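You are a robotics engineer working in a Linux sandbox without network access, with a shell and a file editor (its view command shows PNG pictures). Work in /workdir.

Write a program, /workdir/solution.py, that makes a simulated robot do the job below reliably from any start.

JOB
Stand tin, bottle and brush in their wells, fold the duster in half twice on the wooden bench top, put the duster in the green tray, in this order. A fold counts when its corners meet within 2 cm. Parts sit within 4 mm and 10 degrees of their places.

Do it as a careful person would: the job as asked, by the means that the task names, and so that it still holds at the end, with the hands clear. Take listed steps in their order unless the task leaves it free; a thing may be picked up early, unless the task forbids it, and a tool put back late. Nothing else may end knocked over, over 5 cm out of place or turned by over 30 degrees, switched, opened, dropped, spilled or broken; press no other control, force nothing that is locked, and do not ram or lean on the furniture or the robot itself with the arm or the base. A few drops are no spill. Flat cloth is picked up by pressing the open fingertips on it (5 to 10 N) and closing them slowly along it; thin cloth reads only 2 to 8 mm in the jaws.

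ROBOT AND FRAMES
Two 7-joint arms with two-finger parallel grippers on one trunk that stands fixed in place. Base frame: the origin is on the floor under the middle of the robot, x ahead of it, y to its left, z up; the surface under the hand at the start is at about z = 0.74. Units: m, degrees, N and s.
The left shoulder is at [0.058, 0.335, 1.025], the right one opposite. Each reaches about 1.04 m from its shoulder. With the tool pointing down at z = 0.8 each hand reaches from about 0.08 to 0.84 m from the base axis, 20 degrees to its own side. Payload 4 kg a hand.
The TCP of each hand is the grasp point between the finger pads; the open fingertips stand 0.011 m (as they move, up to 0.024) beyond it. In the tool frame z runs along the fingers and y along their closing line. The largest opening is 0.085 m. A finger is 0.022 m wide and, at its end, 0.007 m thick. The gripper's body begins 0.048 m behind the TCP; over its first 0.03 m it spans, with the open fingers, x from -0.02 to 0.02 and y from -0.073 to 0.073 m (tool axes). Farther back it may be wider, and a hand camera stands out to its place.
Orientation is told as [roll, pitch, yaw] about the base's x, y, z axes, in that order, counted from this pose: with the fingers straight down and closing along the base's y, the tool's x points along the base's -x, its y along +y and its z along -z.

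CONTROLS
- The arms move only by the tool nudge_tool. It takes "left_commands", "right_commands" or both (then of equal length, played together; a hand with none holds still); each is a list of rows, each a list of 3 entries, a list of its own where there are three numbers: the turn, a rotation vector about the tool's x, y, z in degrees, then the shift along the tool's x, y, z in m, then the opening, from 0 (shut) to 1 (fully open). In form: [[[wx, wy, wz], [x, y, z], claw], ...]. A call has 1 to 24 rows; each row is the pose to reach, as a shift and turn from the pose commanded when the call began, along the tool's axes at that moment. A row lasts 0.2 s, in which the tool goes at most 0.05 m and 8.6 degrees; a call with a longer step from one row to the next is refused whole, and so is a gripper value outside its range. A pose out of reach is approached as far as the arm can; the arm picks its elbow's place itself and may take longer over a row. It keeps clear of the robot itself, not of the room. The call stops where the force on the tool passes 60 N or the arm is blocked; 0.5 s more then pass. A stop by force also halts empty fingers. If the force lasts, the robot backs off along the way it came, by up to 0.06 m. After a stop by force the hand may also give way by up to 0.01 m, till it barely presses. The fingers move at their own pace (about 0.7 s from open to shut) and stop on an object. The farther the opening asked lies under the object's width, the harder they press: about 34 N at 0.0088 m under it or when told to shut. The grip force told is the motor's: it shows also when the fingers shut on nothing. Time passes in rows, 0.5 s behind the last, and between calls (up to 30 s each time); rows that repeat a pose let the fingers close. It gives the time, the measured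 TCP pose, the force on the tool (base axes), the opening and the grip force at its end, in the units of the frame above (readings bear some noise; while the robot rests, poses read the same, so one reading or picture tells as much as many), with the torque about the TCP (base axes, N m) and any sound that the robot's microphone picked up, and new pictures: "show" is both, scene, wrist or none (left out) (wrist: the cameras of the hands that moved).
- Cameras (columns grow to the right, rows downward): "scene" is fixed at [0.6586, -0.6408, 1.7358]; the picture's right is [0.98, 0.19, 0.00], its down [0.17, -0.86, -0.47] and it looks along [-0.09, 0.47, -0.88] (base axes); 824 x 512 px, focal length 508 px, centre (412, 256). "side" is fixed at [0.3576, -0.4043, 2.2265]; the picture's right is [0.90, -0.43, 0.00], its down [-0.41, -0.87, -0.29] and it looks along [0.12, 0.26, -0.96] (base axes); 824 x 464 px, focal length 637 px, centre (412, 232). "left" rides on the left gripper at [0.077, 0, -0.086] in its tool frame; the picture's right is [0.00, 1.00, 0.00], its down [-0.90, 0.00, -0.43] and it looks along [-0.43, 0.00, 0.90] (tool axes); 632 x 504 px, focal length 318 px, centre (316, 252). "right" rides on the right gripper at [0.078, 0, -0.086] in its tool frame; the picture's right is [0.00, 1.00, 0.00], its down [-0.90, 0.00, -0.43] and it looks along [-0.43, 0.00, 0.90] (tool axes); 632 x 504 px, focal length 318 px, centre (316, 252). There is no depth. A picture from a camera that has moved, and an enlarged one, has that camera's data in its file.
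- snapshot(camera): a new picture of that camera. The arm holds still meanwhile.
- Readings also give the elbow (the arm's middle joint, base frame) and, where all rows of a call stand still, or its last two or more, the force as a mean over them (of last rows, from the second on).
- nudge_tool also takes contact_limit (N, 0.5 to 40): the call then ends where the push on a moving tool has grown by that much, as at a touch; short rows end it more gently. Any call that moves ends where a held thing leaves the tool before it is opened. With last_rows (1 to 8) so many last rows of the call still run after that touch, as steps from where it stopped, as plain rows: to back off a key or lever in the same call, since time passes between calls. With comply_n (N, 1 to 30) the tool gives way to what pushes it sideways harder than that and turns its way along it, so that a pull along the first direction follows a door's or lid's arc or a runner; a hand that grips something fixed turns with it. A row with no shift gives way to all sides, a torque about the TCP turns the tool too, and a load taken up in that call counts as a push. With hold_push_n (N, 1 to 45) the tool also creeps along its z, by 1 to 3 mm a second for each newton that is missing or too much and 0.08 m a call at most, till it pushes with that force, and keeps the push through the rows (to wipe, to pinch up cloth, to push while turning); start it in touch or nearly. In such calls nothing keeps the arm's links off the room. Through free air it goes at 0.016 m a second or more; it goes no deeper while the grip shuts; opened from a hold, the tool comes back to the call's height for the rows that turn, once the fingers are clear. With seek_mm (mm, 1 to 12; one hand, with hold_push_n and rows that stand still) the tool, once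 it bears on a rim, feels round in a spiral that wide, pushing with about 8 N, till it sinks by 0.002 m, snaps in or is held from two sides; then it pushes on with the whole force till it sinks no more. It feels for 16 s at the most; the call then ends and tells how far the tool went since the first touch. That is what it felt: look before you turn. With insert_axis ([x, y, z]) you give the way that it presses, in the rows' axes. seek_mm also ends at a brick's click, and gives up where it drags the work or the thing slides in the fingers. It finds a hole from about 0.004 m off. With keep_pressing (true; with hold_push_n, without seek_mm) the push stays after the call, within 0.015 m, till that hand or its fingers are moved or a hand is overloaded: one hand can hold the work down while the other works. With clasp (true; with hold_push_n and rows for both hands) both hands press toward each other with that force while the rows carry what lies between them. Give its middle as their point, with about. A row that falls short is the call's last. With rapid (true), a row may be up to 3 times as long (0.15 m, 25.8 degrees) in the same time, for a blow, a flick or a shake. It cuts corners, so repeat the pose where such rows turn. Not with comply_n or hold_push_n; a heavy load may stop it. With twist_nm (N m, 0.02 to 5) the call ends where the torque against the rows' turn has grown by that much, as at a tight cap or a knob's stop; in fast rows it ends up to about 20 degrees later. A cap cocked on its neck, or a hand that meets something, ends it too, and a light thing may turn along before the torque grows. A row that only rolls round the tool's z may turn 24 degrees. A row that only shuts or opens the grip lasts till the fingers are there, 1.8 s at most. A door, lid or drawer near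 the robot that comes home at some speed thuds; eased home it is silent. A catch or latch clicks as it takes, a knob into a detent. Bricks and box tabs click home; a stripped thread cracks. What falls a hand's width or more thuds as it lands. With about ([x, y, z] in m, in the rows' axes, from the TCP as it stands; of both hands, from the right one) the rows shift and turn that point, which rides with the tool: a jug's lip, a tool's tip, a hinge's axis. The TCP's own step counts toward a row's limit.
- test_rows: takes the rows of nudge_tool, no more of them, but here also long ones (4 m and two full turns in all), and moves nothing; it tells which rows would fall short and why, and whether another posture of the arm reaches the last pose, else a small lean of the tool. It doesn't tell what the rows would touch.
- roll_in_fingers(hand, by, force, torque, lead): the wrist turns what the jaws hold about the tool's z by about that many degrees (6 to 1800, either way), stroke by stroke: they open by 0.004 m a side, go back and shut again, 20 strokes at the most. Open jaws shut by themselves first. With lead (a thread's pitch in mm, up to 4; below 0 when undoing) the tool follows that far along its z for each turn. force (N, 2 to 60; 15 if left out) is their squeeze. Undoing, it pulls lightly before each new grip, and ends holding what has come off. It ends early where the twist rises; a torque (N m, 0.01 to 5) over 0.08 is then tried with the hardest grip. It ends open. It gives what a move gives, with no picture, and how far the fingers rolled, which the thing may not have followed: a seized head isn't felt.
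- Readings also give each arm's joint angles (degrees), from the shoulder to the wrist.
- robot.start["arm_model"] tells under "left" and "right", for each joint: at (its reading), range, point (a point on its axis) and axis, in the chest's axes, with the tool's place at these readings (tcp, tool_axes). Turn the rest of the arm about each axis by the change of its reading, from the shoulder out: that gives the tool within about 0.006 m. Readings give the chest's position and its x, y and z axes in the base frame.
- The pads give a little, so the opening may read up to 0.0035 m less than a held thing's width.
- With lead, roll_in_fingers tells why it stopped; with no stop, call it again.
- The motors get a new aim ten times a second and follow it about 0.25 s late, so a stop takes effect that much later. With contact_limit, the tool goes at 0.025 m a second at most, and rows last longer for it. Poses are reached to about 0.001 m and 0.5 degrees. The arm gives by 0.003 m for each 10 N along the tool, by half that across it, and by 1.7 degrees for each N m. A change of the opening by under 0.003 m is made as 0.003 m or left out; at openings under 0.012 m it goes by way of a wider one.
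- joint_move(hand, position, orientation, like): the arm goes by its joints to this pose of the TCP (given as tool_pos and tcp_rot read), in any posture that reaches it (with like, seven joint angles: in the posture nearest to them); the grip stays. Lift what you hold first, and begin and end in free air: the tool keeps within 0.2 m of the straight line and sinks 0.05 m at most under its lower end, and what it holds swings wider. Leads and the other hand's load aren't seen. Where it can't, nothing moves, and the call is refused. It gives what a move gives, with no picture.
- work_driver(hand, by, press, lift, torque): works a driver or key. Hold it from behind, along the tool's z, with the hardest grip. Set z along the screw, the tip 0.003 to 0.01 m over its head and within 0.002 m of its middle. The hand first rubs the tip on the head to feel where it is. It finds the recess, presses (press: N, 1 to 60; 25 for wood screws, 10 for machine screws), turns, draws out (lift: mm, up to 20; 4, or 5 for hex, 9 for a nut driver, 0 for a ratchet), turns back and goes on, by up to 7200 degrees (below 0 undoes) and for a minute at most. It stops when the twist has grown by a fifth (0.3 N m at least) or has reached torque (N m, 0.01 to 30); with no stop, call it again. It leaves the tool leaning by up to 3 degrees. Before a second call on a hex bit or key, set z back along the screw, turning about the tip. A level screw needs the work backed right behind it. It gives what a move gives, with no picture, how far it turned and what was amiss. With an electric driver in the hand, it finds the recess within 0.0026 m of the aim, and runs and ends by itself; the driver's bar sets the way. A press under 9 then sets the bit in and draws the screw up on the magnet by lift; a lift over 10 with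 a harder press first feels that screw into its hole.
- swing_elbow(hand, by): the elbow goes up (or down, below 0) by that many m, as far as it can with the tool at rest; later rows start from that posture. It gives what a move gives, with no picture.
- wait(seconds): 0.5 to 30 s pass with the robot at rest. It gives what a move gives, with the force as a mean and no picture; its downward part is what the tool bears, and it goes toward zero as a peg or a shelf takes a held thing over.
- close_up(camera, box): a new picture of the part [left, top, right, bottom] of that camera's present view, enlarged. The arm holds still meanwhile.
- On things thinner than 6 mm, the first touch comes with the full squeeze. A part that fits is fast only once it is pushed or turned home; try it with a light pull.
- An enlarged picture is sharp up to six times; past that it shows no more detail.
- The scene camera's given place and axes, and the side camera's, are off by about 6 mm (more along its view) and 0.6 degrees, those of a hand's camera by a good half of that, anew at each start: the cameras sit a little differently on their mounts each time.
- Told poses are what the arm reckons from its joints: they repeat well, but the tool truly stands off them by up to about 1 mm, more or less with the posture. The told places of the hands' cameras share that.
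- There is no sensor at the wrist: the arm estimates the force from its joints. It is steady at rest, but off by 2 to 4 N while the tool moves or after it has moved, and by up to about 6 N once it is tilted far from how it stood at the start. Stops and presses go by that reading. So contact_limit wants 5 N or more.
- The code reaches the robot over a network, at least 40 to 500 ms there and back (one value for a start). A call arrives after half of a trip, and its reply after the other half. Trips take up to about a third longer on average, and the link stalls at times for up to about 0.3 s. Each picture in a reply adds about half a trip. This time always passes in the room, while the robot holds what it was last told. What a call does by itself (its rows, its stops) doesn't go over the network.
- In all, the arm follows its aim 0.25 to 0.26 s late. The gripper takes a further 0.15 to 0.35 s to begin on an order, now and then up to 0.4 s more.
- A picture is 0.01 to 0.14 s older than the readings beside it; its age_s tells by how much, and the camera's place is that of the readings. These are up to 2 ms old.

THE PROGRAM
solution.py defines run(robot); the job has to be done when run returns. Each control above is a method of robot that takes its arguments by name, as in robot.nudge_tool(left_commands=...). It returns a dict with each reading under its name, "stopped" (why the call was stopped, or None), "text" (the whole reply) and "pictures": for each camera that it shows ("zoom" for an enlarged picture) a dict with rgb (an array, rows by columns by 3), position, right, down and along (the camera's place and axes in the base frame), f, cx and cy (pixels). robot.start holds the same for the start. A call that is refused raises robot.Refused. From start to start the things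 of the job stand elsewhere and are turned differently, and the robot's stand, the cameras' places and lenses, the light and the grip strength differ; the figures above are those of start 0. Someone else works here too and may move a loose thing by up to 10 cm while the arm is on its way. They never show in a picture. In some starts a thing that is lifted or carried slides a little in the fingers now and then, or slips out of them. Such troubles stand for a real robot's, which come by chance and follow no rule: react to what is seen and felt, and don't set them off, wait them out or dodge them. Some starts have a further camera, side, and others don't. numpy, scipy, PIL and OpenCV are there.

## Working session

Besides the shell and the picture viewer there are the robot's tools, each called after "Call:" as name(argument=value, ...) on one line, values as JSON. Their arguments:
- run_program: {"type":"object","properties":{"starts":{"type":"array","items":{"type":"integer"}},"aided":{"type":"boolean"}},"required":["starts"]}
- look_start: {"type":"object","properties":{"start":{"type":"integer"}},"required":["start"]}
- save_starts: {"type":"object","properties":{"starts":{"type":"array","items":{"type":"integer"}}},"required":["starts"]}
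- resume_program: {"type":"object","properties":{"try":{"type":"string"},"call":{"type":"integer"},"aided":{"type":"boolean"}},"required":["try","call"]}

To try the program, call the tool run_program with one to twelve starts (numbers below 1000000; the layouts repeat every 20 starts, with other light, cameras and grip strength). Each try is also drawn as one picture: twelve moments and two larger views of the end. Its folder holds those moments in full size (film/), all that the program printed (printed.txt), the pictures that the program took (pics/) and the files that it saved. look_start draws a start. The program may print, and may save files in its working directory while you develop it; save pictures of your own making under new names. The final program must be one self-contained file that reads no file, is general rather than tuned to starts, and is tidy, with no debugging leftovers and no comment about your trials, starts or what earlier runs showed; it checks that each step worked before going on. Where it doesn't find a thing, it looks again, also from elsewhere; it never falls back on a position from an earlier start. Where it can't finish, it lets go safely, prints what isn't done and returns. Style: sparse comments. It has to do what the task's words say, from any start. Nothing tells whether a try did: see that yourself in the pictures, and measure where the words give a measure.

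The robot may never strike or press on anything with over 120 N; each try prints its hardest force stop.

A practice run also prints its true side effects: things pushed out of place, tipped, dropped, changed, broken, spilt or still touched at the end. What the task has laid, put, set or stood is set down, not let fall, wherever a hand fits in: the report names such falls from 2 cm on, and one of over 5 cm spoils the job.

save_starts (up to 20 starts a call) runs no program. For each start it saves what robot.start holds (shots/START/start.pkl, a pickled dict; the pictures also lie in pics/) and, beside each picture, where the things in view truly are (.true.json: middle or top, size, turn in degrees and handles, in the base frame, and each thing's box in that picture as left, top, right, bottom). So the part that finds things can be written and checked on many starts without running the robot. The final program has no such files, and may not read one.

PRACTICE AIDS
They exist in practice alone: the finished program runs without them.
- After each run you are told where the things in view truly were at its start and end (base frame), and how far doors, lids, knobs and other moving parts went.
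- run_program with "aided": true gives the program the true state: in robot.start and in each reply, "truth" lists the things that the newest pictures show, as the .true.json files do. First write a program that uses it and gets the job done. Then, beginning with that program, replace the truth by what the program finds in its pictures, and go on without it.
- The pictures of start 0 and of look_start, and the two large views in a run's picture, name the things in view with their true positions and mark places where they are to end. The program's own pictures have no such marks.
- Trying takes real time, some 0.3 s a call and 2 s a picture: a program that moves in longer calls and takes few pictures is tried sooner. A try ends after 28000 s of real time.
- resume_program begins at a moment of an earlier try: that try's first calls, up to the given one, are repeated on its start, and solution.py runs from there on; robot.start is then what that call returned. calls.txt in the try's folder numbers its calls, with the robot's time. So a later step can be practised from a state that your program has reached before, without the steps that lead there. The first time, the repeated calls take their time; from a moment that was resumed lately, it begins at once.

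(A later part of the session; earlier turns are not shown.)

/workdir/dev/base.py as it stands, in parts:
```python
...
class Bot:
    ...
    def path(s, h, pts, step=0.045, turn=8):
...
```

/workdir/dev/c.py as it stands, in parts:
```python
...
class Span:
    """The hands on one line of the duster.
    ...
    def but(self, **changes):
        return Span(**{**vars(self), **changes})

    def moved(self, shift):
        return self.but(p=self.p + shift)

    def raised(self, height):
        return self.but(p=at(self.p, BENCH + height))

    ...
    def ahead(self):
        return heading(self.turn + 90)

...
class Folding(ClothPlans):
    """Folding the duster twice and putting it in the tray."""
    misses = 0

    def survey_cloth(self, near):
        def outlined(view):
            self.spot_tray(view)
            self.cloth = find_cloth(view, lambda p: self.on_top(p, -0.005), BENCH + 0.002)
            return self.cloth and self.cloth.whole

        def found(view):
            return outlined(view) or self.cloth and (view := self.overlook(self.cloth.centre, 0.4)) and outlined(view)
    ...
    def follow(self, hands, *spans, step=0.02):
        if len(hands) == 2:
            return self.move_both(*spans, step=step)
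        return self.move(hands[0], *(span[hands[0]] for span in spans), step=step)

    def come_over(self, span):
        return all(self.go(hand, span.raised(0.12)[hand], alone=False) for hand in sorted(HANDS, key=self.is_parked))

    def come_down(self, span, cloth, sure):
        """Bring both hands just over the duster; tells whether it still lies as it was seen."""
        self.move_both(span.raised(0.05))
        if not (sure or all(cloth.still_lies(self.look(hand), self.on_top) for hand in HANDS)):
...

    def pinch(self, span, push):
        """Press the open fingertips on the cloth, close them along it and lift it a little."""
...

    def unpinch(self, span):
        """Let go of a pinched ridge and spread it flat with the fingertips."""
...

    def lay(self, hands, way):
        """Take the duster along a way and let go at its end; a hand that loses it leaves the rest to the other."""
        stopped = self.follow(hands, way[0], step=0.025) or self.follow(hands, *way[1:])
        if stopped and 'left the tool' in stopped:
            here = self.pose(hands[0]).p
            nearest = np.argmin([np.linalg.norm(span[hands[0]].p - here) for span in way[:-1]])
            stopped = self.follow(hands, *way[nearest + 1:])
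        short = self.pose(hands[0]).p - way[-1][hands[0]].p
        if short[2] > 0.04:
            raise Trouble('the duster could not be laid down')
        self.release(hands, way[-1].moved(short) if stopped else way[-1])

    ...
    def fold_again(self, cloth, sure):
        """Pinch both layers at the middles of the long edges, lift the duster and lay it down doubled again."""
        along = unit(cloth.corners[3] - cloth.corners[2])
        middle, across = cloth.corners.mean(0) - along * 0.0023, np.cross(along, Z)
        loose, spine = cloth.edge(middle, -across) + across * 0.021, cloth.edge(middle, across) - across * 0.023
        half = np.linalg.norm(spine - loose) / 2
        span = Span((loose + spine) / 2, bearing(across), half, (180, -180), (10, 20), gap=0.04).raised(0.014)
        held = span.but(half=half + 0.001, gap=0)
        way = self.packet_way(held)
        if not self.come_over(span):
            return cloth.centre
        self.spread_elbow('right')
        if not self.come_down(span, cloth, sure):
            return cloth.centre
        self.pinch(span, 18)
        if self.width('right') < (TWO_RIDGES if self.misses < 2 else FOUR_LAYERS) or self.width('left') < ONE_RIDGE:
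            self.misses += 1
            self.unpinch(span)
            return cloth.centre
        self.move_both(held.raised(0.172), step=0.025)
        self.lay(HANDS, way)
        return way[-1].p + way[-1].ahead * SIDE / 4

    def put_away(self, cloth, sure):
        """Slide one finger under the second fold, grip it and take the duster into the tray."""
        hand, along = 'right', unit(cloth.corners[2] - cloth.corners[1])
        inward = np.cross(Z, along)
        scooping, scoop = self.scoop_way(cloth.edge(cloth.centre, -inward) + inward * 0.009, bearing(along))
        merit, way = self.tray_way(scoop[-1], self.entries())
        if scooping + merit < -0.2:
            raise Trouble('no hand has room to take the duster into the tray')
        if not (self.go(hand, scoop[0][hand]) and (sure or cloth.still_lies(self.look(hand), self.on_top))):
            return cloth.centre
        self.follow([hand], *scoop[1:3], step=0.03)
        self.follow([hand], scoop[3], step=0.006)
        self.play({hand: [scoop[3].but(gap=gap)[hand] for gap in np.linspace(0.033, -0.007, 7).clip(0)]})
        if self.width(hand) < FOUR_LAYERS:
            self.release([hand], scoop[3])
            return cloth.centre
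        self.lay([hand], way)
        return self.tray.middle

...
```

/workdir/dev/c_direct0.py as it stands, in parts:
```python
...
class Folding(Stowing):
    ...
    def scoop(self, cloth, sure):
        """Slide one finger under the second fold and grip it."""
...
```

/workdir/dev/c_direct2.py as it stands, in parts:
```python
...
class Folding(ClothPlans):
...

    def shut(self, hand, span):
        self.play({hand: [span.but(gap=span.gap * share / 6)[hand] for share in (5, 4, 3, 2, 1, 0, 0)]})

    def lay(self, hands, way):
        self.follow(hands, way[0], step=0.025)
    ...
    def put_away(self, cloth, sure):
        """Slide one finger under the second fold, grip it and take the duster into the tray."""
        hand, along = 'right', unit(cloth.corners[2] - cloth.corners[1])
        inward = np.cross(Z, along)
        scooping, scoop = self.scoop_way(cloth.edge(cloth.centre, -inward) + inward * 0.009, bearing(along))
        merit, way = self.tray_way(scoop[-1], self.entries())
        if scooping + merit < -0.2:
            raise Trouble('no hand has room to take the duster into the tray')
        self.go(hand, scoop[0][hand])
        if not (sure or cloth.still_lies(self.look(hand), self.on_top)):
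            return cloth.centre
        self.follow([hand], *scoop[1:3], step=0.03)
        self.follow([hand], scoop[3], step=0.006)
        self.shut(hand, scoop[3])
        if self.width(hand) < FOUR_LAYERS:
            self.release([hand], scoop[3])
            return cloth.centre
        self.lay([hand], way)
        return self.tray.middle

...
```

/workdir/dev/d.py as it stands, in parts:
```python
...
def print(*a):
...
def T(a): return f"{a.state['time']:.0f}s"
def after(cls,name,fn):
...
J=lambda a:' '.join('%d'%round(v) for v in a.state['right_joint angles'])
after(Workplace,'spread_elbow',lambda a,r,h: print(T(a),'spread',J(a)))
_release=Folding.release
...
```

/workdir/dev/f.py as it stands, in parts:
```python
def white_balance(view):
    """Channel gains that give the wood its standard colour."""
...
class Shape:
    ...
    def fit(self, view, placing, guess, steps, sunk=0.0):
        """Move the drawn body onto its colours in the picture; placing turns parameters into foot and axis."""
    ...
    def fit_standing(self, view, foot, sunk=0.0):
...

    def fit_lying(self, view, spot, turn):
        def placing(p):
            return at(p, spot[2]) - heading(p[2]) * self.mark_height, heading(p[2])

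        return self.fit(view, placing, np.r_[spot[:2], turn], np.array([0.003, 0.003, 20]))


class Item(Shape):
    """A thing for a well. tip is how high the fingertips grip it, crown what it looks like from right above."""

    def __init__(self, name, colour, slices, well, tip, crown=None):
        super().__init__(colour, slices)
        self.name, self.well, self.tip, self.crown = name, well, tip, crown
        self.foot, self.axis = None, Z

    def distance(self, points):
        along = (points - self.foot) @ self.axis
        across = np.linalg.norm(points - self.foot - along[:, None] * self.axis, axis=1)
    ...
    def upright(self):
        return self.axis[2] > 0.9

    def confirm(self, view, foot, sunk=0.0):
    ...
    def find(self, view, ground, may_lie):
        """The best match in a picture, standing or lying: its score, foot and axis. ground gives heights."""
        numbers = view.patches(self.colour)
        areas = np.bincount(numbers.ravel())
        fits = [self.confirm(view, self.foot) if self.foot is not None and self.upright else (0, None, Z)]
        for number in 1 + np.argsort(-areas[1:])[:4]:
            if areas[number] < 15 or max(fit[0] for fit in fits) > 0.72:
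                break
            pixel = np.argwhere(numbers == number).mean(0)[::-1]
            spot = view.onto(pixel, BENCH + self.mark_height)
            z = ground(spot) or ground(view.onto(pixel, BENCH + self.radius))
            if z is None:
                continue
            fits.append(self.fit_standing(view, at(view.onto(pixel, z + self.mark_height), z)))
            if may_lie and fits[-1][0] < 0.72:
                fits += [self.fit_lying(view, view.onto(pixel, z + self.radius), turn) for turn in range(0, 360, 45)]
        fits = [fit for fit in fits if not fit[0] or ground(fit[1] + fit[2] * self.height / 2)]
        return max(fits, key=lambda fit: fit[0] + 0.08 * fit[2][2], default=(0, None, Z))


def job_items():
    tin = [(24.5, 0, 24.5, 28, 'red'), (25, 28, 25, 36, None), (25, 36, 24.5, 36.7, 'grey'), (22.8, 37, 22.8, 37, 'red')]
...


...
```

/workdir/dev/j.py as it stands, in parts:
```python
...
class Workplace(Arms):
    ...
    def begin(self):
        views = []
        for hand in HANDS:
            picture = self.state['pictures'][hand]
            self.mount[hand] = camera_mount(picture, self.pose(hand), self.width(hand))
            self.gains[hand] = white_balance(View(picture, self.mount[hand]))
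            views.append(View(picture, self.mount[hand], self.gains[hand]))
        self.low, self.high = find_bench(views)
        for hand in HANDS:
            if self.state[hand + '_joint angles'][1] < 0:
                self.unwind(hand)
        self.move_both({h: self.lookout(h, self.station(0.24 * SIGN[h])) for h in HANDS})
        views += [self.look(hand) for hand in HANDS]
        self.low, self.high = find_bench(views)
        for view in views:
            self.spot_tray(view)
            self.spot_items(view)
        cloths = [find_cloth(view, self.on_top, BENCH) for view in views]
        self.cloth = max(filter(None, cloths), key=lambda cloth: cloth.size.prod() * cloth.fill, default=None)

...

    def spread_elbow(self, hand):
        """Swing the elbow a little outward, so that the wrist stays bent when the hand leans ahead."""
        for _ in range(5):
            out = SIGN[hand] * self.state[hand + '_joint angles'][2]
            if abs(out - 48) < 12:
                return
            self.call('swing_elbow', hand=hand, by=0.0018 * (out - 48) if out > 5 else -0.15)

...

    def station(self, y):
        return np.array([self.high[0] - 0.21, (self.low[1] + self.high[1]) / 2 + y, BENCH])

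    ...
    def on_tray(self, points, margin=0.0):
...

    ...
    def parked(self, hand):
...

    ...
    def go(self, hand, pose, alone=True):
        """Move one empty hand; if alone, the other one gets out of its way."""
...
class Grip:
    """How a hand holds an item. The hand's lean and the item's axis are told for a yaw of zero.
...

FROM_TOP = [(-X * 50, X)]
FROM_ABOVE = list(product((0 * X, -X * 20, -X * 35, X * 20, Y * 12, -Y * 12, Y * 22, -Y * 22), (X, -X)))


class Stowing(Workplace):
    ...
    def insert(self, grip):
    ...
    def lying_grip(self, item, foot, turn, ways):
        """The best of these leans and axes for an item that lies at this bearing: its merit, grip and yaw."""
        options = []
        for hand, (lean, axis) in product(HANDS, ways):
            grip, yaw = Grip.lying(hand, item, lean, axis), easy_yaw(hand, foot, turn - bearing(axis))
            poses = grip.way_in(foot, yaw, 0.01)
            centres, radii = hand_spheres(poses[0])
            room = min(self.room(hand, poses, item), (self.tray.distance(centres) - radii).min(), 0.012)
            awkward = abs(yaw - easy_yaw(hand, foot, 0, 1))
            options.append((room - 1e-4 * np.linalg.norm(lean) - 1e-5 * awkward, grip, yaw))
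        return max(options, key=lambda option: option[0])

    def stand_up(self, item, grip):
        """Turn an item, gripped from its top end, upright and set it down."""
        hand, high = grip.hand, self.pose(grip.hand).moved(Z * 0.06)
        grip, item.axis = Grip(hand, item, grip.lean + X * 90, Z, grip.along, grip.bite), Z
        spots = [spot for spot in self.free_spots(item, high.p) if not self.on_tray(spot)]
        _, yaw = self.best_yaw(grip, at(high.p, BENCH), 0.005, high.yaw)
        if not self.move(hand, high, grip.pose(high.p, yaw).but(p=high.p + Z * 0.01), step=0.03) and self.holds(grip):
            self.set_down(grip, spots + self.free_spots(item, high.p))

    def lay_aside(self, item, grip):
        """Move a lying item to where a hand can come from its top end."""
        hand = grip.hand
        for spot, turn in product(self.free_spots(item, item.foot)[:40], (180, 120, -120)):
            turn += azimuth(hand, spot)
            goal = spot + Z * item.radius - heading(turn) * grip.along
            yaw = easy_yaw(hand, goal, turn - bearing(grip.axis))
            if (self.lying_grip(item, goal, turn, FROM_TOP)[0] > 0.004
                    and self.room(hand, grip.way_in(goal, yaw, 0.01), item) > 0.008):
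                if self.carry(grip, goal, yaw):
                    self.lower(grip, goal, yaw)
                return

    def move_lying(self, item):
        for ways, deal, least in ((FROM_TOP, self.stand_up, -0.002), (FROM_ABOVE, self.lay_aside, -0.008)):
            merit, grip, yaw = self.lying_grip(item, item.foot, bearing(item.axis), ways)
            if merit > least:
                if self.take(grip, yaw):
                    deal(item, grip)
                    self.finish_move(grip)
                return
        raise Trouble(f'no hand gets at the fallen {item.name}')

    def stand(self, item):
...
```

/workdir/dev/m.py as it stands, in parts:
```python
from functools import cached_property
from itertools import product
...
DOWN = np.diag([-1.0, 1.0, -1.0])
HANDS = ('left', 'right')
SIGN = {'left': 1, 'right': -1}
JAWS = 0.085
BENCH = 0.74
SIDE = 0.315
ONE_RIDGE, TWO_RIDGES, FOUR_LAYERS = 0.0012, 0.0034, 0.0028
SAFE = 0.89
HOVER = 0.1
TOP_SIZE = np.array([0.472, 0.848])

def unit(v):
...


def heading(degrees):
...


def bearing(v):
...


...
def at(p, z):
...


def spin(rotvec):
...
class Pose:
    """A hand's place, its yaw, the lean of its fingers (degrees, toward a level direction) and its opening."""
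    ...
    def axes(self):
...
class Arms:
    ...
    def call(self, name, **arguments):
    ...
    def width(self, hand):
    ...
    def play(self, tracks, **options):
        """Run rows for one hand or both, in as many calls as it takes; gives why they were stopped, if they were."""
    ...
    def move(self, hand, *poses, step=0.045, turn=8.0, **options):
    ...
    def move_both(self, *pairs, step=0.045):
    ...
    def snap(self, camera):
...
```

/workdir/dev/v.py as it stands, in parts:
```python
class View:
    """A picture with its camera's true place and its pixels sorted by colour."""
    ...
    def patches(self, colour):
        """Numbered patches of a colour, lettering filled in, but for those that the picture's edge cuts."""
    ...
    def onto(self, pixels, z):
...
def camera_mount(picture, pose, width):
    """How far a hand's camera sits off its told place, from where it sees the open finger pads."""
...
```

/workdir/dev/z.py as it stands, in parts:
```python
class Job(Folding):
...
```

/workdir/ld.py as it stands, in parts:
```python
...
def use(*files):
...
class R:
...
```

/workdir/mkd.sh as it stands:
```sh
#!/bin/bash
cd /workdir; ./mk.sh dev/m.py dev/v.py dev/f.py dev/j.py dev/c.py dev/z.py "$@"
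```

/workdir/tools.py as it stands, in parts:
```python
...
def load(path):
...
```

```bash
cd /workdir && cat ld.py; grep -l arm_model *.py dev/*.py; python3 - <<'E'
import pickle
s=pickle.load(open('shots/0/start.pkl','rb'))
print(s['arm_model']['right'])
E
ls runs/044_start246 runs/044_start246/pics | head -60
```

```text
import pickle,os,json,glob,time,sys
from tools import load,sv
from lay import things
def use(*files):
    g={}
    exec(compile(''.join(open('/workdir/dev/'+f).read() for f in files),'cat','exec'),g); return g
class R:
    def __init__(s,n): s.start=pickle.load(open(f'/workdir/shots/{n}/start.pkl','rb'))
STARTS=sorted(int(x) for x in os.listdir('/workdir/shots'))
dev/base.py
{'at': [-33.72, 37.0, -77.35, 87.09, 36.16, 84.7, 135.56], 'range': [[-175.0, 175.0], [-126.0, 126.0], [-175.0, 175.0], [2.0, 145.0], [-175.0, 175.0], [-117.0, 117.0], [-175.0, 175.0]], 'point': [[0.06, -0.33, -0.1284], [0.057, -0.3345, 0.0], [0.1588, -0.4101, 0.168], [0.2608, -0.4764, 0.3398], [0.4057, -0.3273, 0.3245], [0.481, -0.2534, 0.3149], [0.4811, -0.2532, 0.1474]], 'axis': [[0.0, 0.0, 1.0], [0.5551, 0.8318, 0.0], [-0.5006, 0.3341, -0.7986], [-0.5266, 0.6147, 0.5873], [-0.7116, -0.6967, 0.0911], [-0.6996, 0.7145, -0.0004], [-0.0012, -0.0006, 1.0]], 'slides': [False, False, False, False, False, False, False], 'tcp': [0.4812, -0.2531, 0.0054], 'tool_axes': [[-1.0, 0.0008, -0.0012], [0.0008, 1.0, 0.0006], [0.0012, 0.0006, -1.0]]}
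runs/044_start246:
calls.txt
film
film.png
log.txt
pics
printed.txt
solution.py

runs/044_start246/pics:
000_left.json
000_left.png
000_right.json
000_right.png
000_scene.json
000_scene.png
000_side.json
000_side.png
004_left.json
004_left.png
005_right.json
005_right.png
008_right.json
008_right.png
010_right.json
010_right.png
019_right.json
019_right.png
022_right.json
022_right.png
024_right.json
024_right.png
027_right.json
027_right.png
029_right.json
029_right.png
033_right.json
033_right.png
036_right.json
036_right.png
038_right.json
038_right.png
041_left.json
041_left.png
043_left.json
043_left.png
047_right.json
047_right.png
051_right.json
051_right.png
053_right.json
053_right.png
056_right.json
056_right.png
058_left.json
058_left.png
061_left.json
061_left.png
065_right.json
065_right.png
```

```bash
cd /workdir && cat > t25.py <<'E'
from ld import *
import numpy as np
g=use('m.py','v.py','f.py','j.py','c.py','z.py'); globals().update(g)
np.set_printoptions(precision=0,suppress=True,linewidth=200)
M=R(0).start['arm_model']['right']
def fk(q):
    Rm=np.eye(3); t=np.zeros(3)
    for a,p,ax,v in zip(M['at'],M['point'],M['axis'],q):
        r=spin(unit(ax)*(v-a)); p=np.array(p)
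        t=t+Rm@(p-r@p); Rm=Rm@r
    return Rm@np.array(M['tcp'])+t+[0,0,1.025], Rm@np.array(M['tool_axes']).T
def ik(pose,like,fix=None):
    like=np.array(like,float)
    def f(q):
        p,A=fk(q); r=np.r_[(p-pose.p)*1000,Rotation.from_matrix(A.T@pose.axes).as_rotvec(degrees=True)*5,(q-like)*0.003]
        return r if fix is None else np.r_[r,(q[2]-fix)]
    return least_squares(f,like).x
for name,pose in [('hover',Span([0.6,0.04,.86],0,.058,(180,-180),(10,20),gap=.04)['right']),('hover2',Span([0.56,-0.05,.86],0,.058,(180,-180),(10,20),gap=.04)['right']),('park',Pose([.33,-.55,1.0],-200))]:
  tgt=ik(pose,[25,45,-52,95,63,63,-103]); print(name,pose.p*1000,pose.lean,tgt)
  for j3 in (-20,0,20,40):
    q=ik(pose,[30,30,j3,95,0,60,-60],j3)
    P=[fk(q+(tgt-q)*t) for t in np.linspace(0,1,11)]
    d=np.array([p-pose.p for p,_ in P]); i=np.linalg.norm(d,axis=1).argmax()
    print('  ',q,d[i]*1000,round(max(np.degrees(Rotation.from_matrix(A.T@pose.axes).magnitude()) for _,A in P)))
E
python3 t25.py
```

```text
hover [534.  40. 881.] [20.  0.  0.] [ 17.  50. -52.  85.  64.  63. -87.]
   [ 33.  41. -20.  85.  39.  48. -72.] [ -9.  -2. -12.] 2
   [ 45.  39.   0.  86.  21.  43. -59.] [-23.  -7. -29.] 6
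   [ 57.  40.  20.  87.   1.  41. -44.] [-42. -19. -52.] 11
   [ 68.  43.  40.  87. -20.  42. -27.] [-65. -40. -81.] 18
hover2 [494. -50. 881.] [20.  0.  0.] [  6.  42. -54. 104.  65.  54. -91.]
   [ 26.  31. -20. 104.  41.  38. -73.] [-11.  -3. -13.] 3
   [ 40.  29.   0. 105.  24.  33. -59.] [-25.  -9. -29.] 7
   [ 54.  30.  20. 105.   5.  30. -42.] [-44. -19. -49.] 12
   [ 67.  33.  40. 106. -18.  31. -21.] [-70. -36. -72.] 18
park [ 330. -550. 1000.] [0. 0. 0.] [ -88.   60. -114.  105.   55.  102.  -47.]
   [-57.  10. -20. 106.   4.  65.  15.] [-30.  57. -50.] 23
   [-39.   9.   0. 106.   0.  65.  19.] [-38.  63. -64.] 28
   [-22.   8.  20. 107.  -3.  65.  23.] [-47.  68. -76.] 33
   [ -5.   9.  40. 107.  -7.  66.  28.] [-57.  71. -86.] 38
```

```bash
cd /workdir && cat >> t25.py <<'E'
print()
for j3 in (0,-40,-60,-80):
    print(ik(Pose([.36,-.3,1.1],-180),[0,5,j3,100,0,75,0],j3))
E
python3 t25.py | tail -4
python3 - <<'E'
import re
s=open('/workdir/dev/c.py').read()
s=s.replace('''    """Folding the duster twice and putting it in the tray."""
    misses = 0
''','''    """Folding the duster twice and putting it in the tray."""
''')
s=s.replace('''        self.pinch(span, 18)
        if self.width('right') < (TWO_RIDGES if self.misses < 2 else FOUR_LAYERS) or self.width('left') < ONE_RIDGE:
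            self.misses += 1
            self.unpinch(span)
''','''        self.pinch(span, 18)
        if self.width('left') < FOUR_LAYERS < self.width('right'):
            # The hand that has both layers raises a ridge in both, and the other one grips that.
            self.move_both(held.raised(0.06), held.raised(0.022), step=0.012)
            wide = span.but(gap=0.05).raised(0.019)
            self.follow(['left'], wide.but(gap=0.02), wide)
            self.shut('left', wide)
        if self.width('right') < FOUR_LAYERS or self.width('left') < ONE_RIDGE:
            self.unpinch(span)
''')
s=s.replace('''    def lay(self, hands, way):''','''    def shut(self, hand, span):
        self.play({hand: [span.but(gap=span.gap * share / 6)[hand] for share in (5, 4, 3, 2, 1, 0, 0)]})

    def lay(self, hands, way):''')
s=s.replace('''        self.play({hand: [scoop[3].but(gap=gap)[hand] for gap in np.linspace(0.033, -0.007, 7).clip(0)]})
''','''        self.shut(hand, scoop[3])
''')
open('/workdir/dev/c.py','w').write(s)
s=open('/workdir/dev/m.py').read()
s=s.replace('ONE_RIDGE, TWO_RIDGES, FOUR_LAYERS = 0.0012, 0.0034, 0.0028','ONE_RIDGE, FOUR_LAYERS = 0.0012, 0.0028')
open('/workdir/dev/m.py','w').write(s)
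E
```

```text
[ 5. -1. -0. 98.  0. 83. -5.]
[-36.  -1. -40.  97.  -0.  83.  -4.]
[-113.  -41.  -60.   97.  -36.  104.   50.]
[-76.   1. -80.  97.   1.  83.  -4.]
```

```bash
cd /workdir && python3 - <<'E'
s=open('dev/j.py').read()
a=s.index('    def spread_elbow(self, hand):'); b=s.index('    def station(self, y):')
s=s[:a]+'''    def repose(self, hand, pose, posture):
        """Take a free hand to a pose high over the top, with its arm in about this posture."""
        now = self.pose(hand)
        if now.p[2] < 0.98:
            self.move(hand, now.but(p=at(now.p, 1.0)))
        angles = Rotation.from_matrix(pose.axes @ DOWN).as_euler('xyz', degrees=True)
        with suppress(self.robot.Refused):
            self.call('joint_move', hand=hand, position=pose.p.tolist(), orientation=angles.tolist(), like=posture)

    def unwind(self, hand):
        self.repose(hand, Pose([0.36, 0.3 * SIGN[hand], 1.1], 180), ELBOW_UP)

'''+s[b:]
open('dev/j.py','w').write(s)
s=open('dev/m.py').read()
s=s.replace('from functools','from contextlib import suppress\nfrom functools')
s=s.replace('TOP_SIZE =','ELBOW_UP, ELBOW_OUT = [0, 5, 0, 100, 0, 75, 0], [20, 45, -52, 90, 60, 65, -90]\nTOP_SIZE =')
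open('dev/m.py','w').write(s)
s=open('dev/c.py').read()
s=s.replace('''        if not self.come_over(span):
            return cloth.centre
        self.spread_elbow('right')
        if not self.come_down(span, cloth, sure):
            return cloth.centre
''','''        self.go('left', self.parked('left'), alone=False)
        # With its elbow out, the right wrist stays bent while the hand leans ahead.
        self.repose('right', span.raised(0.2)['right'], ELBOW_OUT)
        if not (self.come_over(span) and self.come_down(span, cloth, sure)):
            return cloth.centre
''')
open('dev/c.py','w').write(s)
s=open('dev/d.py').read()
s=s.replace("after(Workplace,'spread_elbow',lambda a,r,h: print(T(a),'spread',J(a)))","after(Folding,'come_over',lambda a,r,sp: sp.splay[1] and print(T(a),'spread',J(a)))")
open('dev/d.py','w').write(s)
E
python3 - <<'E'
import sys; sys.path.insert(0,'/workdir')
import os; os.chdir('/workdir')
print(open('mont.py').read())
E
python3 mont.py 3 520 runs/044_start246/pics/{019,022,024,027,029,033}_right.png
```

```text
import sys,cv2,numpy as np,glob,os
def mont(files,out,cols=3,w=520):
    ims=[]
    for f in files:
        im=cv2.imread(f) if isinstance(f,str) else f
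        h=int(w*0.8); s=min(w/im.shape[1],h/im.shape[0])
        im=cv2.resize(im,None,fx=s,fy=s,interpolation=cv2.INTER_AREA)
        c=np.zeros((h,w,3),np.uint8); c[:im.shape[0],:im.shape[1]]=im[:h,:w]
        if isinstance(f,str): cv2.putText(c,os.path.basename(f)[:-4],(4,16),0,0.5,(0,0,255),1)
        ims.append(c)
    while len(ims)%cols: ims.append(ims[0]*0)
    cv2.imwrite(out,np.vstack([np.hstack(ims[i:i+cols]) for i in range(0,len(ims),cols)]))
if __name__=='__main__':
    mont(sys.argv[3:],'/workdir/v/m.png',int(sys.argv[1]),int(sys.argv[2]))
```

View /workdir/v/m.png

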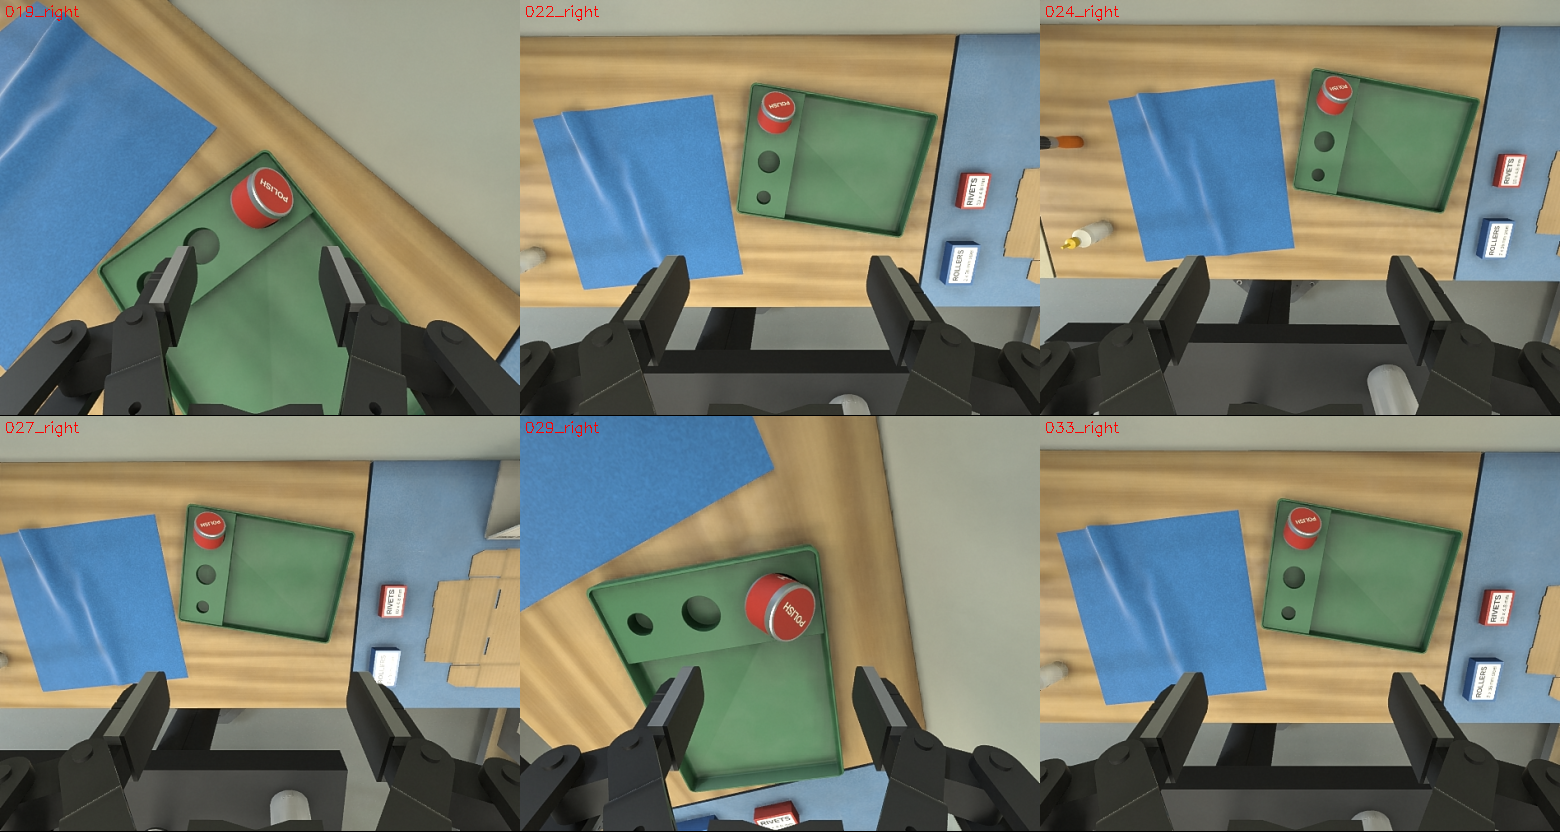

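```bash
cd /workdir && cat tools.py | head -30; head -c 600 runs/044_start246/pics/019_right.json; ls runs | tr '\n' ' ' | tail -c 1500; grep -l LYING runs/*/log.txt
```

```text
import json,cv2,numpy as np,pickle,glob,os
def load(path):
    path=path.replace('.png','')
    c=json.load(open(path+'.json'))
    for k in('position','right','down','along'): c[k]=np.array(c[k])
    c['rgb']=cv2.imread(path+'.png')[...,::-1].copy()
    return c
def proj(c,P):
    d=np.asarray(P,float)-c['position']; z=d@c['along']
    return np.stack([c['cx']+c['f']*(d@c['right'])/z,c['cy']+c['f']*(d@c['down'])/z],-1)
def ortho(c,ctr,half,z,res=0.0005,yaw=0):
    n=int(2*half/res); a=(np.arange(n)-n/2+.5)*res
    U,V=np.meshgrid(a,-a); cs,sn=np.cos(np.radians(yaw)),np.sin(np.radians(yaw))
    P=np.stack([ctr[0]+cs*U-sn*V,ctr[1]+sn*U+cs*V,U*0+z],-1)
    uv=proj(c,P).astype(np.float32)-0.5
    return cv2.remap(c['rgb'],uv[...,0],uv[...,1],cv2.INTER_LINEAR)
def sv(name,rgb): cv2.imwrite('/workdir/v/'+name+'.png',rgb[...,::-1])
{"position": [0.6383, -0.2161, 1.0198], "right": [0.6916, -0.7223, 0.0018], "down": [-0.7075, -0.678, -0.1994], "along": [0.1452, 0.1367, -0.98], "f": 317.6, "cx": 316.0, "cy": 252.0, "age_s": 0.123}art79 027_start99 028_start119 028_start19 028_start39 028_start59 028_start79 028_start99 029_start112 029_start12 029_start32 029_start52 029_start72 029_start92 030_start112 030_start12 030_start32 030_start52 030_start72 030_start92 031_start119 031_start19 031_start39 031_start59 031_start79 031_start99 032_start119 033_start119 034_start99 035_start119 035_start19 035_start39 035_start59 035_start79 035_start99 036_start119 036_start19 036_start39 036_start59 036_start79 036_start99 037_start119 037_start19 037_start39 037_start59 037_start79 037_start99 038_start112 038_start12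 038_start32 038_start52 038_start72 038_start92 039_start200 039_start202 039_start205 039_start206 039_start210 039_start213 039_start215 039_start216 039_start218 039_start227 039_start228 039_start229 040_start112 040_start119 040_start12 040_start19 040_start32 040_start39 040_start52 040_start59 040_start72 040_start79 040_start92 040_start99 041_start112 041_start119 041_start12 041_start19 041_start32 041_start39 041_start52 041_start59 041_start72 041_start79 041_start92 041_start99 042_start183 042_start245 042_start246 042_start247 042_start248 042_start249 042_start250 042_start251 042_start253 042_start254 042_start256 042_start258 043_start11 043_start111 043_start131 043_start191 043_start211 043_start31 043_start71 043_start91 044_start246 044_start248 044_start253 044_start261 044_start262 044_start264 044_start266 044_start267 044_start273 044_start275 044_start277 044_start279 runs/044_start246/log.txt
runs/044_start261/log.txt
```

```bash
cd /workdir && python3 - <<'E'
s=open('dev/f.py').read()
s=s.replace('''        return self.fit(view, placing, np.r_[spot[:2], turn], np.array([0.003, 0.003, 20]))
''','''        return self.fit(view, placing, np.r_[spot[:2], turn], np.array([0.003, 0.003, 20]))

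    def fit_leaning(self, view, pixel, z, turn, tilt):
        """For a body that leans on something, with its lowest point at this height."""
        def placing(p):
            axis = spin(np.cross(Z, heading(p[2])) * p[3]) @ Z
            low = self.rings[..., 2] * axis[2] - np.linalg.norm(self.rings[..., :2], axis=2) * np.hypot(*axis[:2])
            return at(p[:2] - axis[:2] * self.mark_height, z - low.min()), axis

        foot, axis = placing([0, 0, turn, tilt])
        spot = view.onto(pixel, foot[2] + axis[2] * self.mark_height)
        return self.fit(view, placing, np.r_[spot[:2], turn, tilt], np.array([0.003, 0.003, 25, 15]))
''')
open('dev/f.py','w').write(s)
E
cat > t26.py <<'E'
from ld import *
import numpy as np
g=use('m.py','v.py','f.py','j.py','c.py','z.py'); globals().update(g)
np.set_printoptions(precision=0,suppress=True,linewidth=200)
def views(run,names,start):
    out=[]; cal={}
    for h in HANDS:
        p=load(f'{run}/pics/000_{h}'); a=Job(R(start))
        # pose from camera axes of the start picture
        cal[h]=p
    for n in names:
        h=n.split('_')[1]; p0=cal[h]
        A=np.array([p0[k] for k in('right','down','along')]).T
        s=R(0).start; a=Job(R(0)); q=s['pictures'][h]; A0=np.array([q[k] for k in('right','down','along')]).T; P0=a.pose(h)
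        ax=A@A0.T@P0.axes; pp=p0['position']-ax@(P0.axes.T@(q['position']-P0.p))
        pose=Pose(pp,0); pose.__dict__['axes']=ax
        m=camera_mount(p0,pose,0.0853); gn=white_balance(View(p0,m))
        out.append((n,View(load(f'{run}/pics/{n}'),m,gn)))
    return out
def test(run,names,idx):
  it=job_items()[idx]
  for n,v in views(run,names,0):
    nums=v.patches(it.colour); ar=np.bincount(nums.ravel())
    if len(ar)<2: print(n,'none'); continue
    k=1+ar[1:].argmax(); px=np.argwhere(nums==k).mean(0)[::-1]
    D=lambda f:'%.2f %s t%.0f b%.0f'%(f[0],(f[1]+f[2]*it.height/2-[0,0,BENCH])*1000,np.degrees(np.arccos(f[2][2])),bearing(f[2]))
    z=BENCH+0.002; t=time.time()
    st=it.fit_standing(v,at(v.onto(px,z+it.mark_height),z))
    ly=max((it.fit_lying(v,v.onto(px,z+it.radius),u) for u in range(0,360,45)),key=lambda f:f[0])
    t1=time.time()
    le=max((it.fit_leaning(v,px,z,u,50) for u in range(0,360,60)),key=lambda f:f[0])
    print(n,D(st),'|',D(ly),'|',D(le),'%.1f %.1f'%(t1-t,time.time()-t1))
if __name__=='__main__':
  test('runs/044_start246',['004_left','005_right','008_right','010_right','019_right','022_right','024_right','027_right','029_right','033_right','038_right','041_left','043_left','047_right'],0)
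E
python3 t26.py; head -12 runs/044_start261/log.txt; ls runs/044_start261/pics/*.png | xargs -n1 basename | tr '\n' ' '
```

```text
004_left 0.95 [721. 236.  20.] t0 b0 | 0.69 [722. 234.  27.] t90 b-38 | 0.95 [721. 235.  21.] t0 b160 0.3 0.3
005_right 0.46 [ 561. -490.   20.] t0 b0 | 0.63 [ 558. -499.   27.] t90 b-81 | 0.62 [ 558. -498.   31.] t35 b58 0.3 0.3
008_right 0.92 [722. 234.  20.] t0 b0 | 0.66 [721. 235.  27.] t90 b17 | 0.92 [722. 234.  21.] t0 b-93 0.3 0.4
010_right 0.91 [722. 234.  20.] t0 b0 | 0.65 [722. 235.  27.] t90 b72 | 0.91 [722. 234.  21.] t0 b58 0.3 0.3
019_right 0.40 [ 698. -181.   20.] t0 b0 | 0.53 [ 690. -176.   27.] t90 b69 | 0.89 [ 685. -177.   32.] t39 b-25 0.3 0.5
022_right 0.44 [ 695. -182.   20.] t0 b0 | 0.47 [ 692. -179.   27.] t90 b149 | 0.89 [ 684. -177.   32.] t38 b-25 0.3 0.3
024_right 0.48 [ 688. -180.   20.] t0 b0 | 0.47 [ 690. -181.   27.] t90 b-41 | 0.87 [ 684. -177.   32.] t38 b-24 0.3 0.5
027_right 0.48 [ 690. -177.   20.] t0 b0 | 0.60 [ 686. -173.   27.] t90 b69 | 0.88 [ 684. -176.   32.] t38 b-28 0.4 0.4
029_right 0.41 [ 696. -186.   20.] t0 b0 | 0.51 [ 692. -186.   27.] t90 b-110 | 0.91 [ 685. -178.   32.] t39 b-23 0.3 0.3
033_right 0.42 [ 696. -182.   20.] t0 b0 | 0.46 [ 692. -179.   27.] t90 b148 | 0.88 [ 684. -177.   32.] t38 b-25 0.3 0.3
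038_right 0.47 [ 690. -178.   20.] t0 b0 | 0.59 [ 685. -173.   27.] t90 b71 | 0.88 [ 684. -177.   32.] t38 b-26 0.3 0.3
041_left none
043_left 0.46 [ 683. -181.   20.] t0 b0 | 0.57 [ 681. -176.   27.] t90 b-82 | 0.63 [ 684. -176.   32.] t69 b139 0.3 0.3
047_right 0.45 [ 682. -172.   20.] t0 b0 | 0.46 [ 683. -176.   27.] t90 b-52 | 0.65 [ 687. -177.   32.] t67 b151 0.3 0.3
22s tin take True right [-30.  -0.] -129 
32s tin touch 9 w49.2 inhand[-10.3  -0.2  33.1] tilt0 z4 well[1.2 0.6]
37s tin let go seated w60.3 inhand[-11.1  -0.7 134. ] tilt0 z4 well[1.2 0.6]
48s bottle take True right [-12.  -0.] -124 
OFF 51s right 436 2 [ 571. -305.  838.] -127 [ 7. 10.] [ 24  54 -43  77  42  52 -19] stopped in row 7 (right hand): the held thing left the tool; stopped in row 7 (right hand): the held thing left the tool; the commanded pose is now the measured one
55s bottle let go NOT SEATED w44.1 inhand[-21.2   4.2 178. ] tilt91 z-8 well[-81.8 420.2]
65s bottle take True right [-50.  -0.] -69 LYING
79s bottle let go NOT SEATED w44.4 inhand[ -3.2   1.4 110. ] tilt0 z0 well[-69.8 564.2]
93s bottle take True right [-12.  -0.] -127 
108s bottle let go seated w44.4 inhand[  0.2  -0.7 109.8] tilt0 z4 well[1.2 0.2]
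120s brush take True right [-44.  -0.] -175 
129s brush touch 16 w21.6 inhand[2.1 0.3 8.7] tilt1 z20 well[-0.3 -0.5]
000_left.png 000_right.png 000_scene.png 000_side.png 004_left.png 005_right.png 008_right.png 010_right.png 017_right.png 025_right.png 028_right.png 030_right.png 039_right.png 042_right.png 044_right.png 057_right.png 060_right.png 062_right.png 068_right.png 070_right.png 077_right.png 080_right.png 082_right.png 089_right.png 098_right.png 101_right.png 103_right.png 108_left.png 109_right.png 123_right.png 132_left.png 133_right.png 147_left.png 150_right.png 161_right.png 162_right.png 
```

```bash
cd /workdir && cat mkres.py dev/res.py rr.sh | cut -c1-260; sed -n 12,24p runs/044_start246/calls.txt | cut -c1-100
```

```text
import pickle,glob,sys,numpy as np
out={}
for run in sys.argv[1:]:
    L=[pickle.load(open(f,'rb')) for f in sorted(glob.glob(f'runs/{run}/look*.pkl'))]
    c=lambda x: np.round(x,5).tolist()
    out[int(run.split('start')[1])]=dict(mount={l['hand']:c(l['mount']) for l in L},gains={l['hand']:c(l['gains']) for l in L},low=c(L[-1]['low']),high=c(L[-1]['high']),tray=c(L[-1]['tray']))
open('dev/res.py','w').write(f'''
RES={out!r}
def resumed(robot):
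    a=Folding(robot); r=RES[int(re.search(r'start(\\d+)', os.getcwd()).group(1))]
    a.mount={{h:np.array(v) for h,v in r['mount'].items()}}; a.gains={{h:np.array(v) for h,v in r['gains'].items()}}
    a.low,a.high,a.tray=np.array(r['low']),np.array(r['high']),Tray(*r['tray'])
    for it in a.items: it.foot=a.tray.well(it); a.seated.append(it)
    return a
def runno(): return int(re.search(r'(\\d+)_start', os.getcwd()).group(1))
''')

def resumed(robot, calibrate=False):
    a=Folding(robot); a.low,a.high=np.array([0.562,-0.025])-TOP_SIZE/2,np.array([0.562,-0.025])+TOP_SIZE/2
    n=int(re.search(r'start(\d+)', os.getcwd()).group(1))
    a.tray=Tray(0.517,-0.289,8) if n%20==19 else Tray(0.578,-0.259,-11)
    for it in a.items: it.foot=a.tray.well(it); a.seated.append(it)
    for h in HANDS:
        a.mount[h]=np.zeros(6); a.gains[h]=1.0
        if calibrate:
            pic=a.snap(h); a.mount[h]=camera_mount(pic,a.pose(h),a.width(h)); a.gains[h]=white_balance(View(pic,a.mount[h]))
    return a
def runno(): return int(re.search(r'(\d+)_start', os.getcwd()).group(1))
def held_span(a):
    L,R=(a.pose(h).backed(-reach(0)).p for h in HANDS)
    return Span((L+R)/2,bearing(L-R),np.linalg.norm(L-R)/2,(180,-180),(0,25))
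#!/bin/bash
# rr.sh FIRST LAST npics width : logs and zoom pictures of resumed runs
cd /workdir; date; F=""
for n in $(seq -f %03g $1 $2); do for d in runs/${n}_start*; do echo == $d; grep -v -e '^  ' -e '^$' -e Traceback $d/log.txt | cut -c1-260; F="$F $(ls $d/pics/*.png | grep -e zoom -e mark | tail -${3:-4})"; done; done
python3 mont.py ${5:-${3:-4}} ${4:-380} $F
12 26.2 s nudge_tool
13 27.5 s nudge_tool
14 28.6 s nudge_tool
15 28.8 s snapshot
16 32.7 s nudge_tool
17 32.8 s snapshot
18 35.1 s nudge_tool
19 35.3 s snapshot
20 38.1 s nudge_tool
21 38.2 s snapshot
22 42.4 s nudge_tool
23 42.6 s snapshot
24 44.5 s nudge_tool
```

```bash
cd /workdir && python3 - <<'E'
s=open('dev/f.py').read()
s=s.replace('''        return self.axis[2] > 0.9
''','''        return self.tilt < 10

    @property
    def tilt(self):
        return np.degrees(np.arccos(min(self.axis[2], 1)))
''')
s=s.replace('''                fits += [self.fit_lying(view, view.onto(pixel, z + self.radius), turn) for turn in range(0, 360, 45)]
''','''                fits += [self.fit_lying(view, view.onto(pixel, z + self.radius), turn) for turn in range(0, 360, 45)]
            if may_lie and max(fit[0] for fit in fits) < 0.72:
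                leaning = (self.fit_leaning(view, pixel, BENCH + 0.002, *start)
                           for start in product(range(0, 360, 60), (35, 70)))
                fits += [(score - 0.1, foot, axis) for score, foot, axis in leaning]
''')
s=s.replace("key=lambda fit: fit[0] + 0.08 * fit[2][2]","key=lambda fit: fit[0] + 0.08 * (fit[2][2] == 1)")
s=s.replace("The best match in a picture, standing or lying:","The best match in a picture, standing or fallen:")
open('dev/f.py','w').write(s)
s=open('dev/j.py').read()
s=s.replace('''FROM_TOP = [(-X * 50, X)]
FROM_ABOVE = list(product((0 * X, -X * 20, -X * 35, X * 20, Y * 12, -Y * 12, Y * 22, -Y * 22), (X, -X)))
''','''def from_top(tilt):
    """Leans and axes of the grips in which an item that has tipped this far can be stood up."""
    return [(X * (after - tilt), spin(Y * tilt) @ Z) for after in (0, 20, 40) if tilt - after < 55]


def from_above(tilt):
    leans = 0 * X, -X * 20, -X * 35, X * 20, Y * 12, -Y * 12, Y * 22, -Y * 22
    return list(product(leans, (spin(Y * tilt) @ Z, spin(-Y * tilt) @ Z)))
''')
s=s.replace('''        return max(options, key=lambda option: option[0])

    def stand_up(self, item, grip):''','''        return max(options, key=lambda option: option[0], default=(-np.inf, None, None))

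    def stand_up(self, item, grip):''')
s=s.replace('''        hand, high = grip.hand, self.pose(grip.hand).moved(Z * 0.06)
        grip, item.axis = Grip(hand, item, grip.lean + X * 90, Z, grip.along, grip.bite), Z
''','''        hand, high = grip.hand, self.pose(grip.hand).moved(Z * (0.12 if self.on_tray(item.foot, 0.03) else 0.06))
        grip, item.axis = Grip(hand, item, grip.lean + X * item.tilt, Z, grip.along, grip.bite), Z
''')
s=s.replace("self.lying_grip(item, goal, turn, FROM_TOP)","self.lying_grip(item, goal, turn, from_top(90))")
s=s.replace('''((FROM_TOP, self.stand_up, -0.002), (FROM_ABOVE, self.lay_aside, -0.008)):
            merit, grip, yaw = self.lying_grip(item, item.foot, bearing(item.axis), ways)''','''((from_top, self.stand_up, -0.002), (from_above, self.lay_aside, -0.008)):
            merit, grip, yaw = self.lying_grip(item, item.foot, bearing(item.axis), ways(item.tilt))''')
open('dev/j.py','w').write(s)
E
cat > dev/e16.py <<'E'

def run(robot):
  try:
    a=Job(robot)
    a.move_both({h:a.pose(h).but(p=at(a.pose(h).p,1.05),gap=JAWS) for h in HANDS})
    a.move_both({h:Pose([.48,.24*SIGN[h],1.05],180*SIGN[h]) for h in HANDS})
    a.state['pictures']={h:a.snap(h) for h in HANDS}
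    a.begin(); a.stand(a.items[0]); print('end')
  except Exception: print(traceback.format_exc())
E
./mkd.sh dev/d.py dev/e16.py
```

```text
(no output)
```

Call:
resume_program(try="044_start246", call=15, aided=true)

```text
start 246: the program ran to its end; ended at 198 s after 95 calls; force stops 0; side effects: none; picture: runs/045_start246/film.png
truly, at the start (base frame, m): green tray middle [0.604, -0.266, 0.752], turned 81.0 degrees; polish tin middle [0.722, 0.236, 0.758], turned 105.0 degrees; oil bottle middle [0.44, 0.272, 0.789], turned -83.0 degrees; track brush middle [0.608, 0.289, 0.783], turned 14.0 degrees; duster middle [0.54, 0.06, 0.742], its own corners [[0.365, 0.199, 0.741], [0.398, -0.111, 0.741], [0.715, -0.076, 0.742], [0.679, 0.22, 0.741]], 98% lying open; wooden bench top top [0.562, -0.025, 0.74], turned 90.0 degrees; green tray top [0.598, -0.306, 0.744], turned 81.0 degrees; guide block middle [0.545, 0.455, 0.751], turned -90.0 degrees; guide block middle [0.615, 0.455, 0.751], turned -90.0 degrees; sash stile middle [0.615, 0.53, 0.8], turned -180.0 degrees; sash roller middle [0.52, 0.54, 0.758], turned -90.0 degrees; rivet carton middle [0.56, -0.51, 0.748], turned 0.0 degrees
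truly, at the end (base frame, m): green tray middle [0.605, -0.266, 0.752], turned 81.0 degrees; polish tin middle [0.682, -0.175, 0.762], turned 131.0 degrees; oil bottle middle [0.44, 0.272, 0.789], turned -83.0 degrees; track brush middle [0.608, 0.289, 0.783], turned 14.0 degrees; duster middle [0.54, 0.06, 0.742], its own corners [[0.365, 0.199, 0.741], [0.398, -0.111, 0.741], [0.715, -0.076, 0.742], [0.679, 0.22, 0.741]], 98% lying open; wooden bench top top [0.562, -0.025, 0.74], turned 90.0 degrees; green tray top [0.598, -0.305, 0.744], turned 81.0 degrees; sash roller middle [0.52, 0.54, 0.758], turned -90.0 degrees; sash roller middle [0.52, 0.625, 0.758], turned -90.0 degrees; guide block middle [0.545, 0.455, 0.751], turned -90.0 degrees; sash stile middle [0.615, 0.53, 0.8], turned -180.0 degrees; sash stile middle [0.615, 0.615, 0.8], turned -180.0 degrees; roller rail middle [0.405, 0.825, 0.762], turned -90.0 degrees; rivet carton middle [0.56, -0.51, 0.748], turned 0.0 degrees; guide block middle [0.615, 0.455, 0.751], turned -90.0 degrees; roller carton middle [0.425, -0.51, 0.75], turned 0.0 degrees
truly, parts that move: brown card box right front ear turns from 90 (shut) to 0 (open) degrees: -0 at the start, -0 to -0 on the way, -0 at the end; brown card box inner wall turns from 90 (shut) to 0 (open) degrees: -0 at the start, -0 to -0 on the way, -0 at the end; brown card box wall top turns from 90 (shut) to 0 (open) degrees: -0 at the start, -0 to -0 on the way, -0 at the end; brown card box front wall turns from 90 (shut) to 0 (open) degrees: -0 at the start, -0 to -0 on the way, -0 at the end; brown card box right side turns from 90 (shut) to 0 (open) degrees: 0 at the start, 0 to 0 on the way, 0 at the end; brown card box left front ear turns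 from 90 (shut) to 0 (open) degrees: -0 at the start, -0 to -0 on the way, -0 at the end
```

```bash
cd /workdir && cat runs/045_start246/log.txt | cut -c1-200; ls runs/045_start246/pics/*.png | xargs -n1 basename | tr '\n' ' '
```

```text
60s tin take False right [0. 0.] -39 LYING
75s tin take True left [-20.  -0.] 155 LYING
80s tin let go NOT SEATED w60.5 inhand[ -4.6   0.5 113.8] tilt40 z-4 well[ 2. -1.]
90s tin take True left [-20.  -0.] 155 LYING
95s tin let go NOT SEATED w60.5 inhand[ -3.3  -0.1 113.7] tilt40 z-4 well[ 2. -1.]
107s tin take True left [-20.  -0.] 155 LYING
111s tin let go NOT SEATED w60.5 inhand[ -5.   -0.  114.5] tilt39 z-4 well[2. 0.]
122s tin take True left [-20.  -0.] 153 LYING
126s tin let go NOT SEATED w60.0 inhand[ -3.9  -0.9 114.5] tilt38 z-3 well[ 2. -1.]
137s tin take False right [4.3 0. ] -29 LYING
141s tin take False right [0. 0.] -30 LYING
150s tin take True right [2.3 0. ] -29 LYING
164s tin let go NOT SEATED w60.5 inhand[  4.7   0.1 118.9] tilt0 z0 well[-221.   35.]
175s tin take False left [0. 0.] 128 
187s tin take True right [-0. -0.] -155 
198s tin let go seated w60.5 inhand[ -2.   -1.  123.6] tilt0 z4 well[0. 0.]
end
020_right.png 024_left.png 025_right.png 027_left.png 028_right.png 031_left.png 033_left.png 037_right.png 043_left.png 045_left.png 053_left.png 056_left.png 058_left.png 066_left.png 068_left.png 071_left.png 078_left.png 081_left.png 083_left.png 090_left.png 094_right.png 097_right.png 101_right.png 103_right.png 115_right.png 119_left.png 123_right.png 125_right.png 129_right.png 136_right.png 
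```

```bash
cd /workdir && python3 - <<'E'
s=open('dev/j.py').read()
s=s.replace('''    return [(X * (after - tilt), spin(Y * tilt) @ Z) for after in (0, 20, 40) if tilt - after < 55]
''','''    ways = product((-50, -35, -20, 0, 20), (tilt, -tilt))
    return [(X * lean, spin(Y * tipped) @ Z) for lean, tipped in ways if abs(lean + tipped) < 45]
''')
s=s.replace('''        grip, item.axis = Grip(hand, item, grip.lean + X * item.tilt, Z, grip.along, grip.bite), Z
''','''        lean = grip.lean + X * item.tilt * np.sign(grip.axis[0])
        grip, item.axis = Grip(hand, item, lean, Z, grip.along, grip.bite), Z
''')
open('dev/j.py','w').write(s)
E
./mkd.sh dev/d.py dev/e16.py
```

```text
(no output)
```

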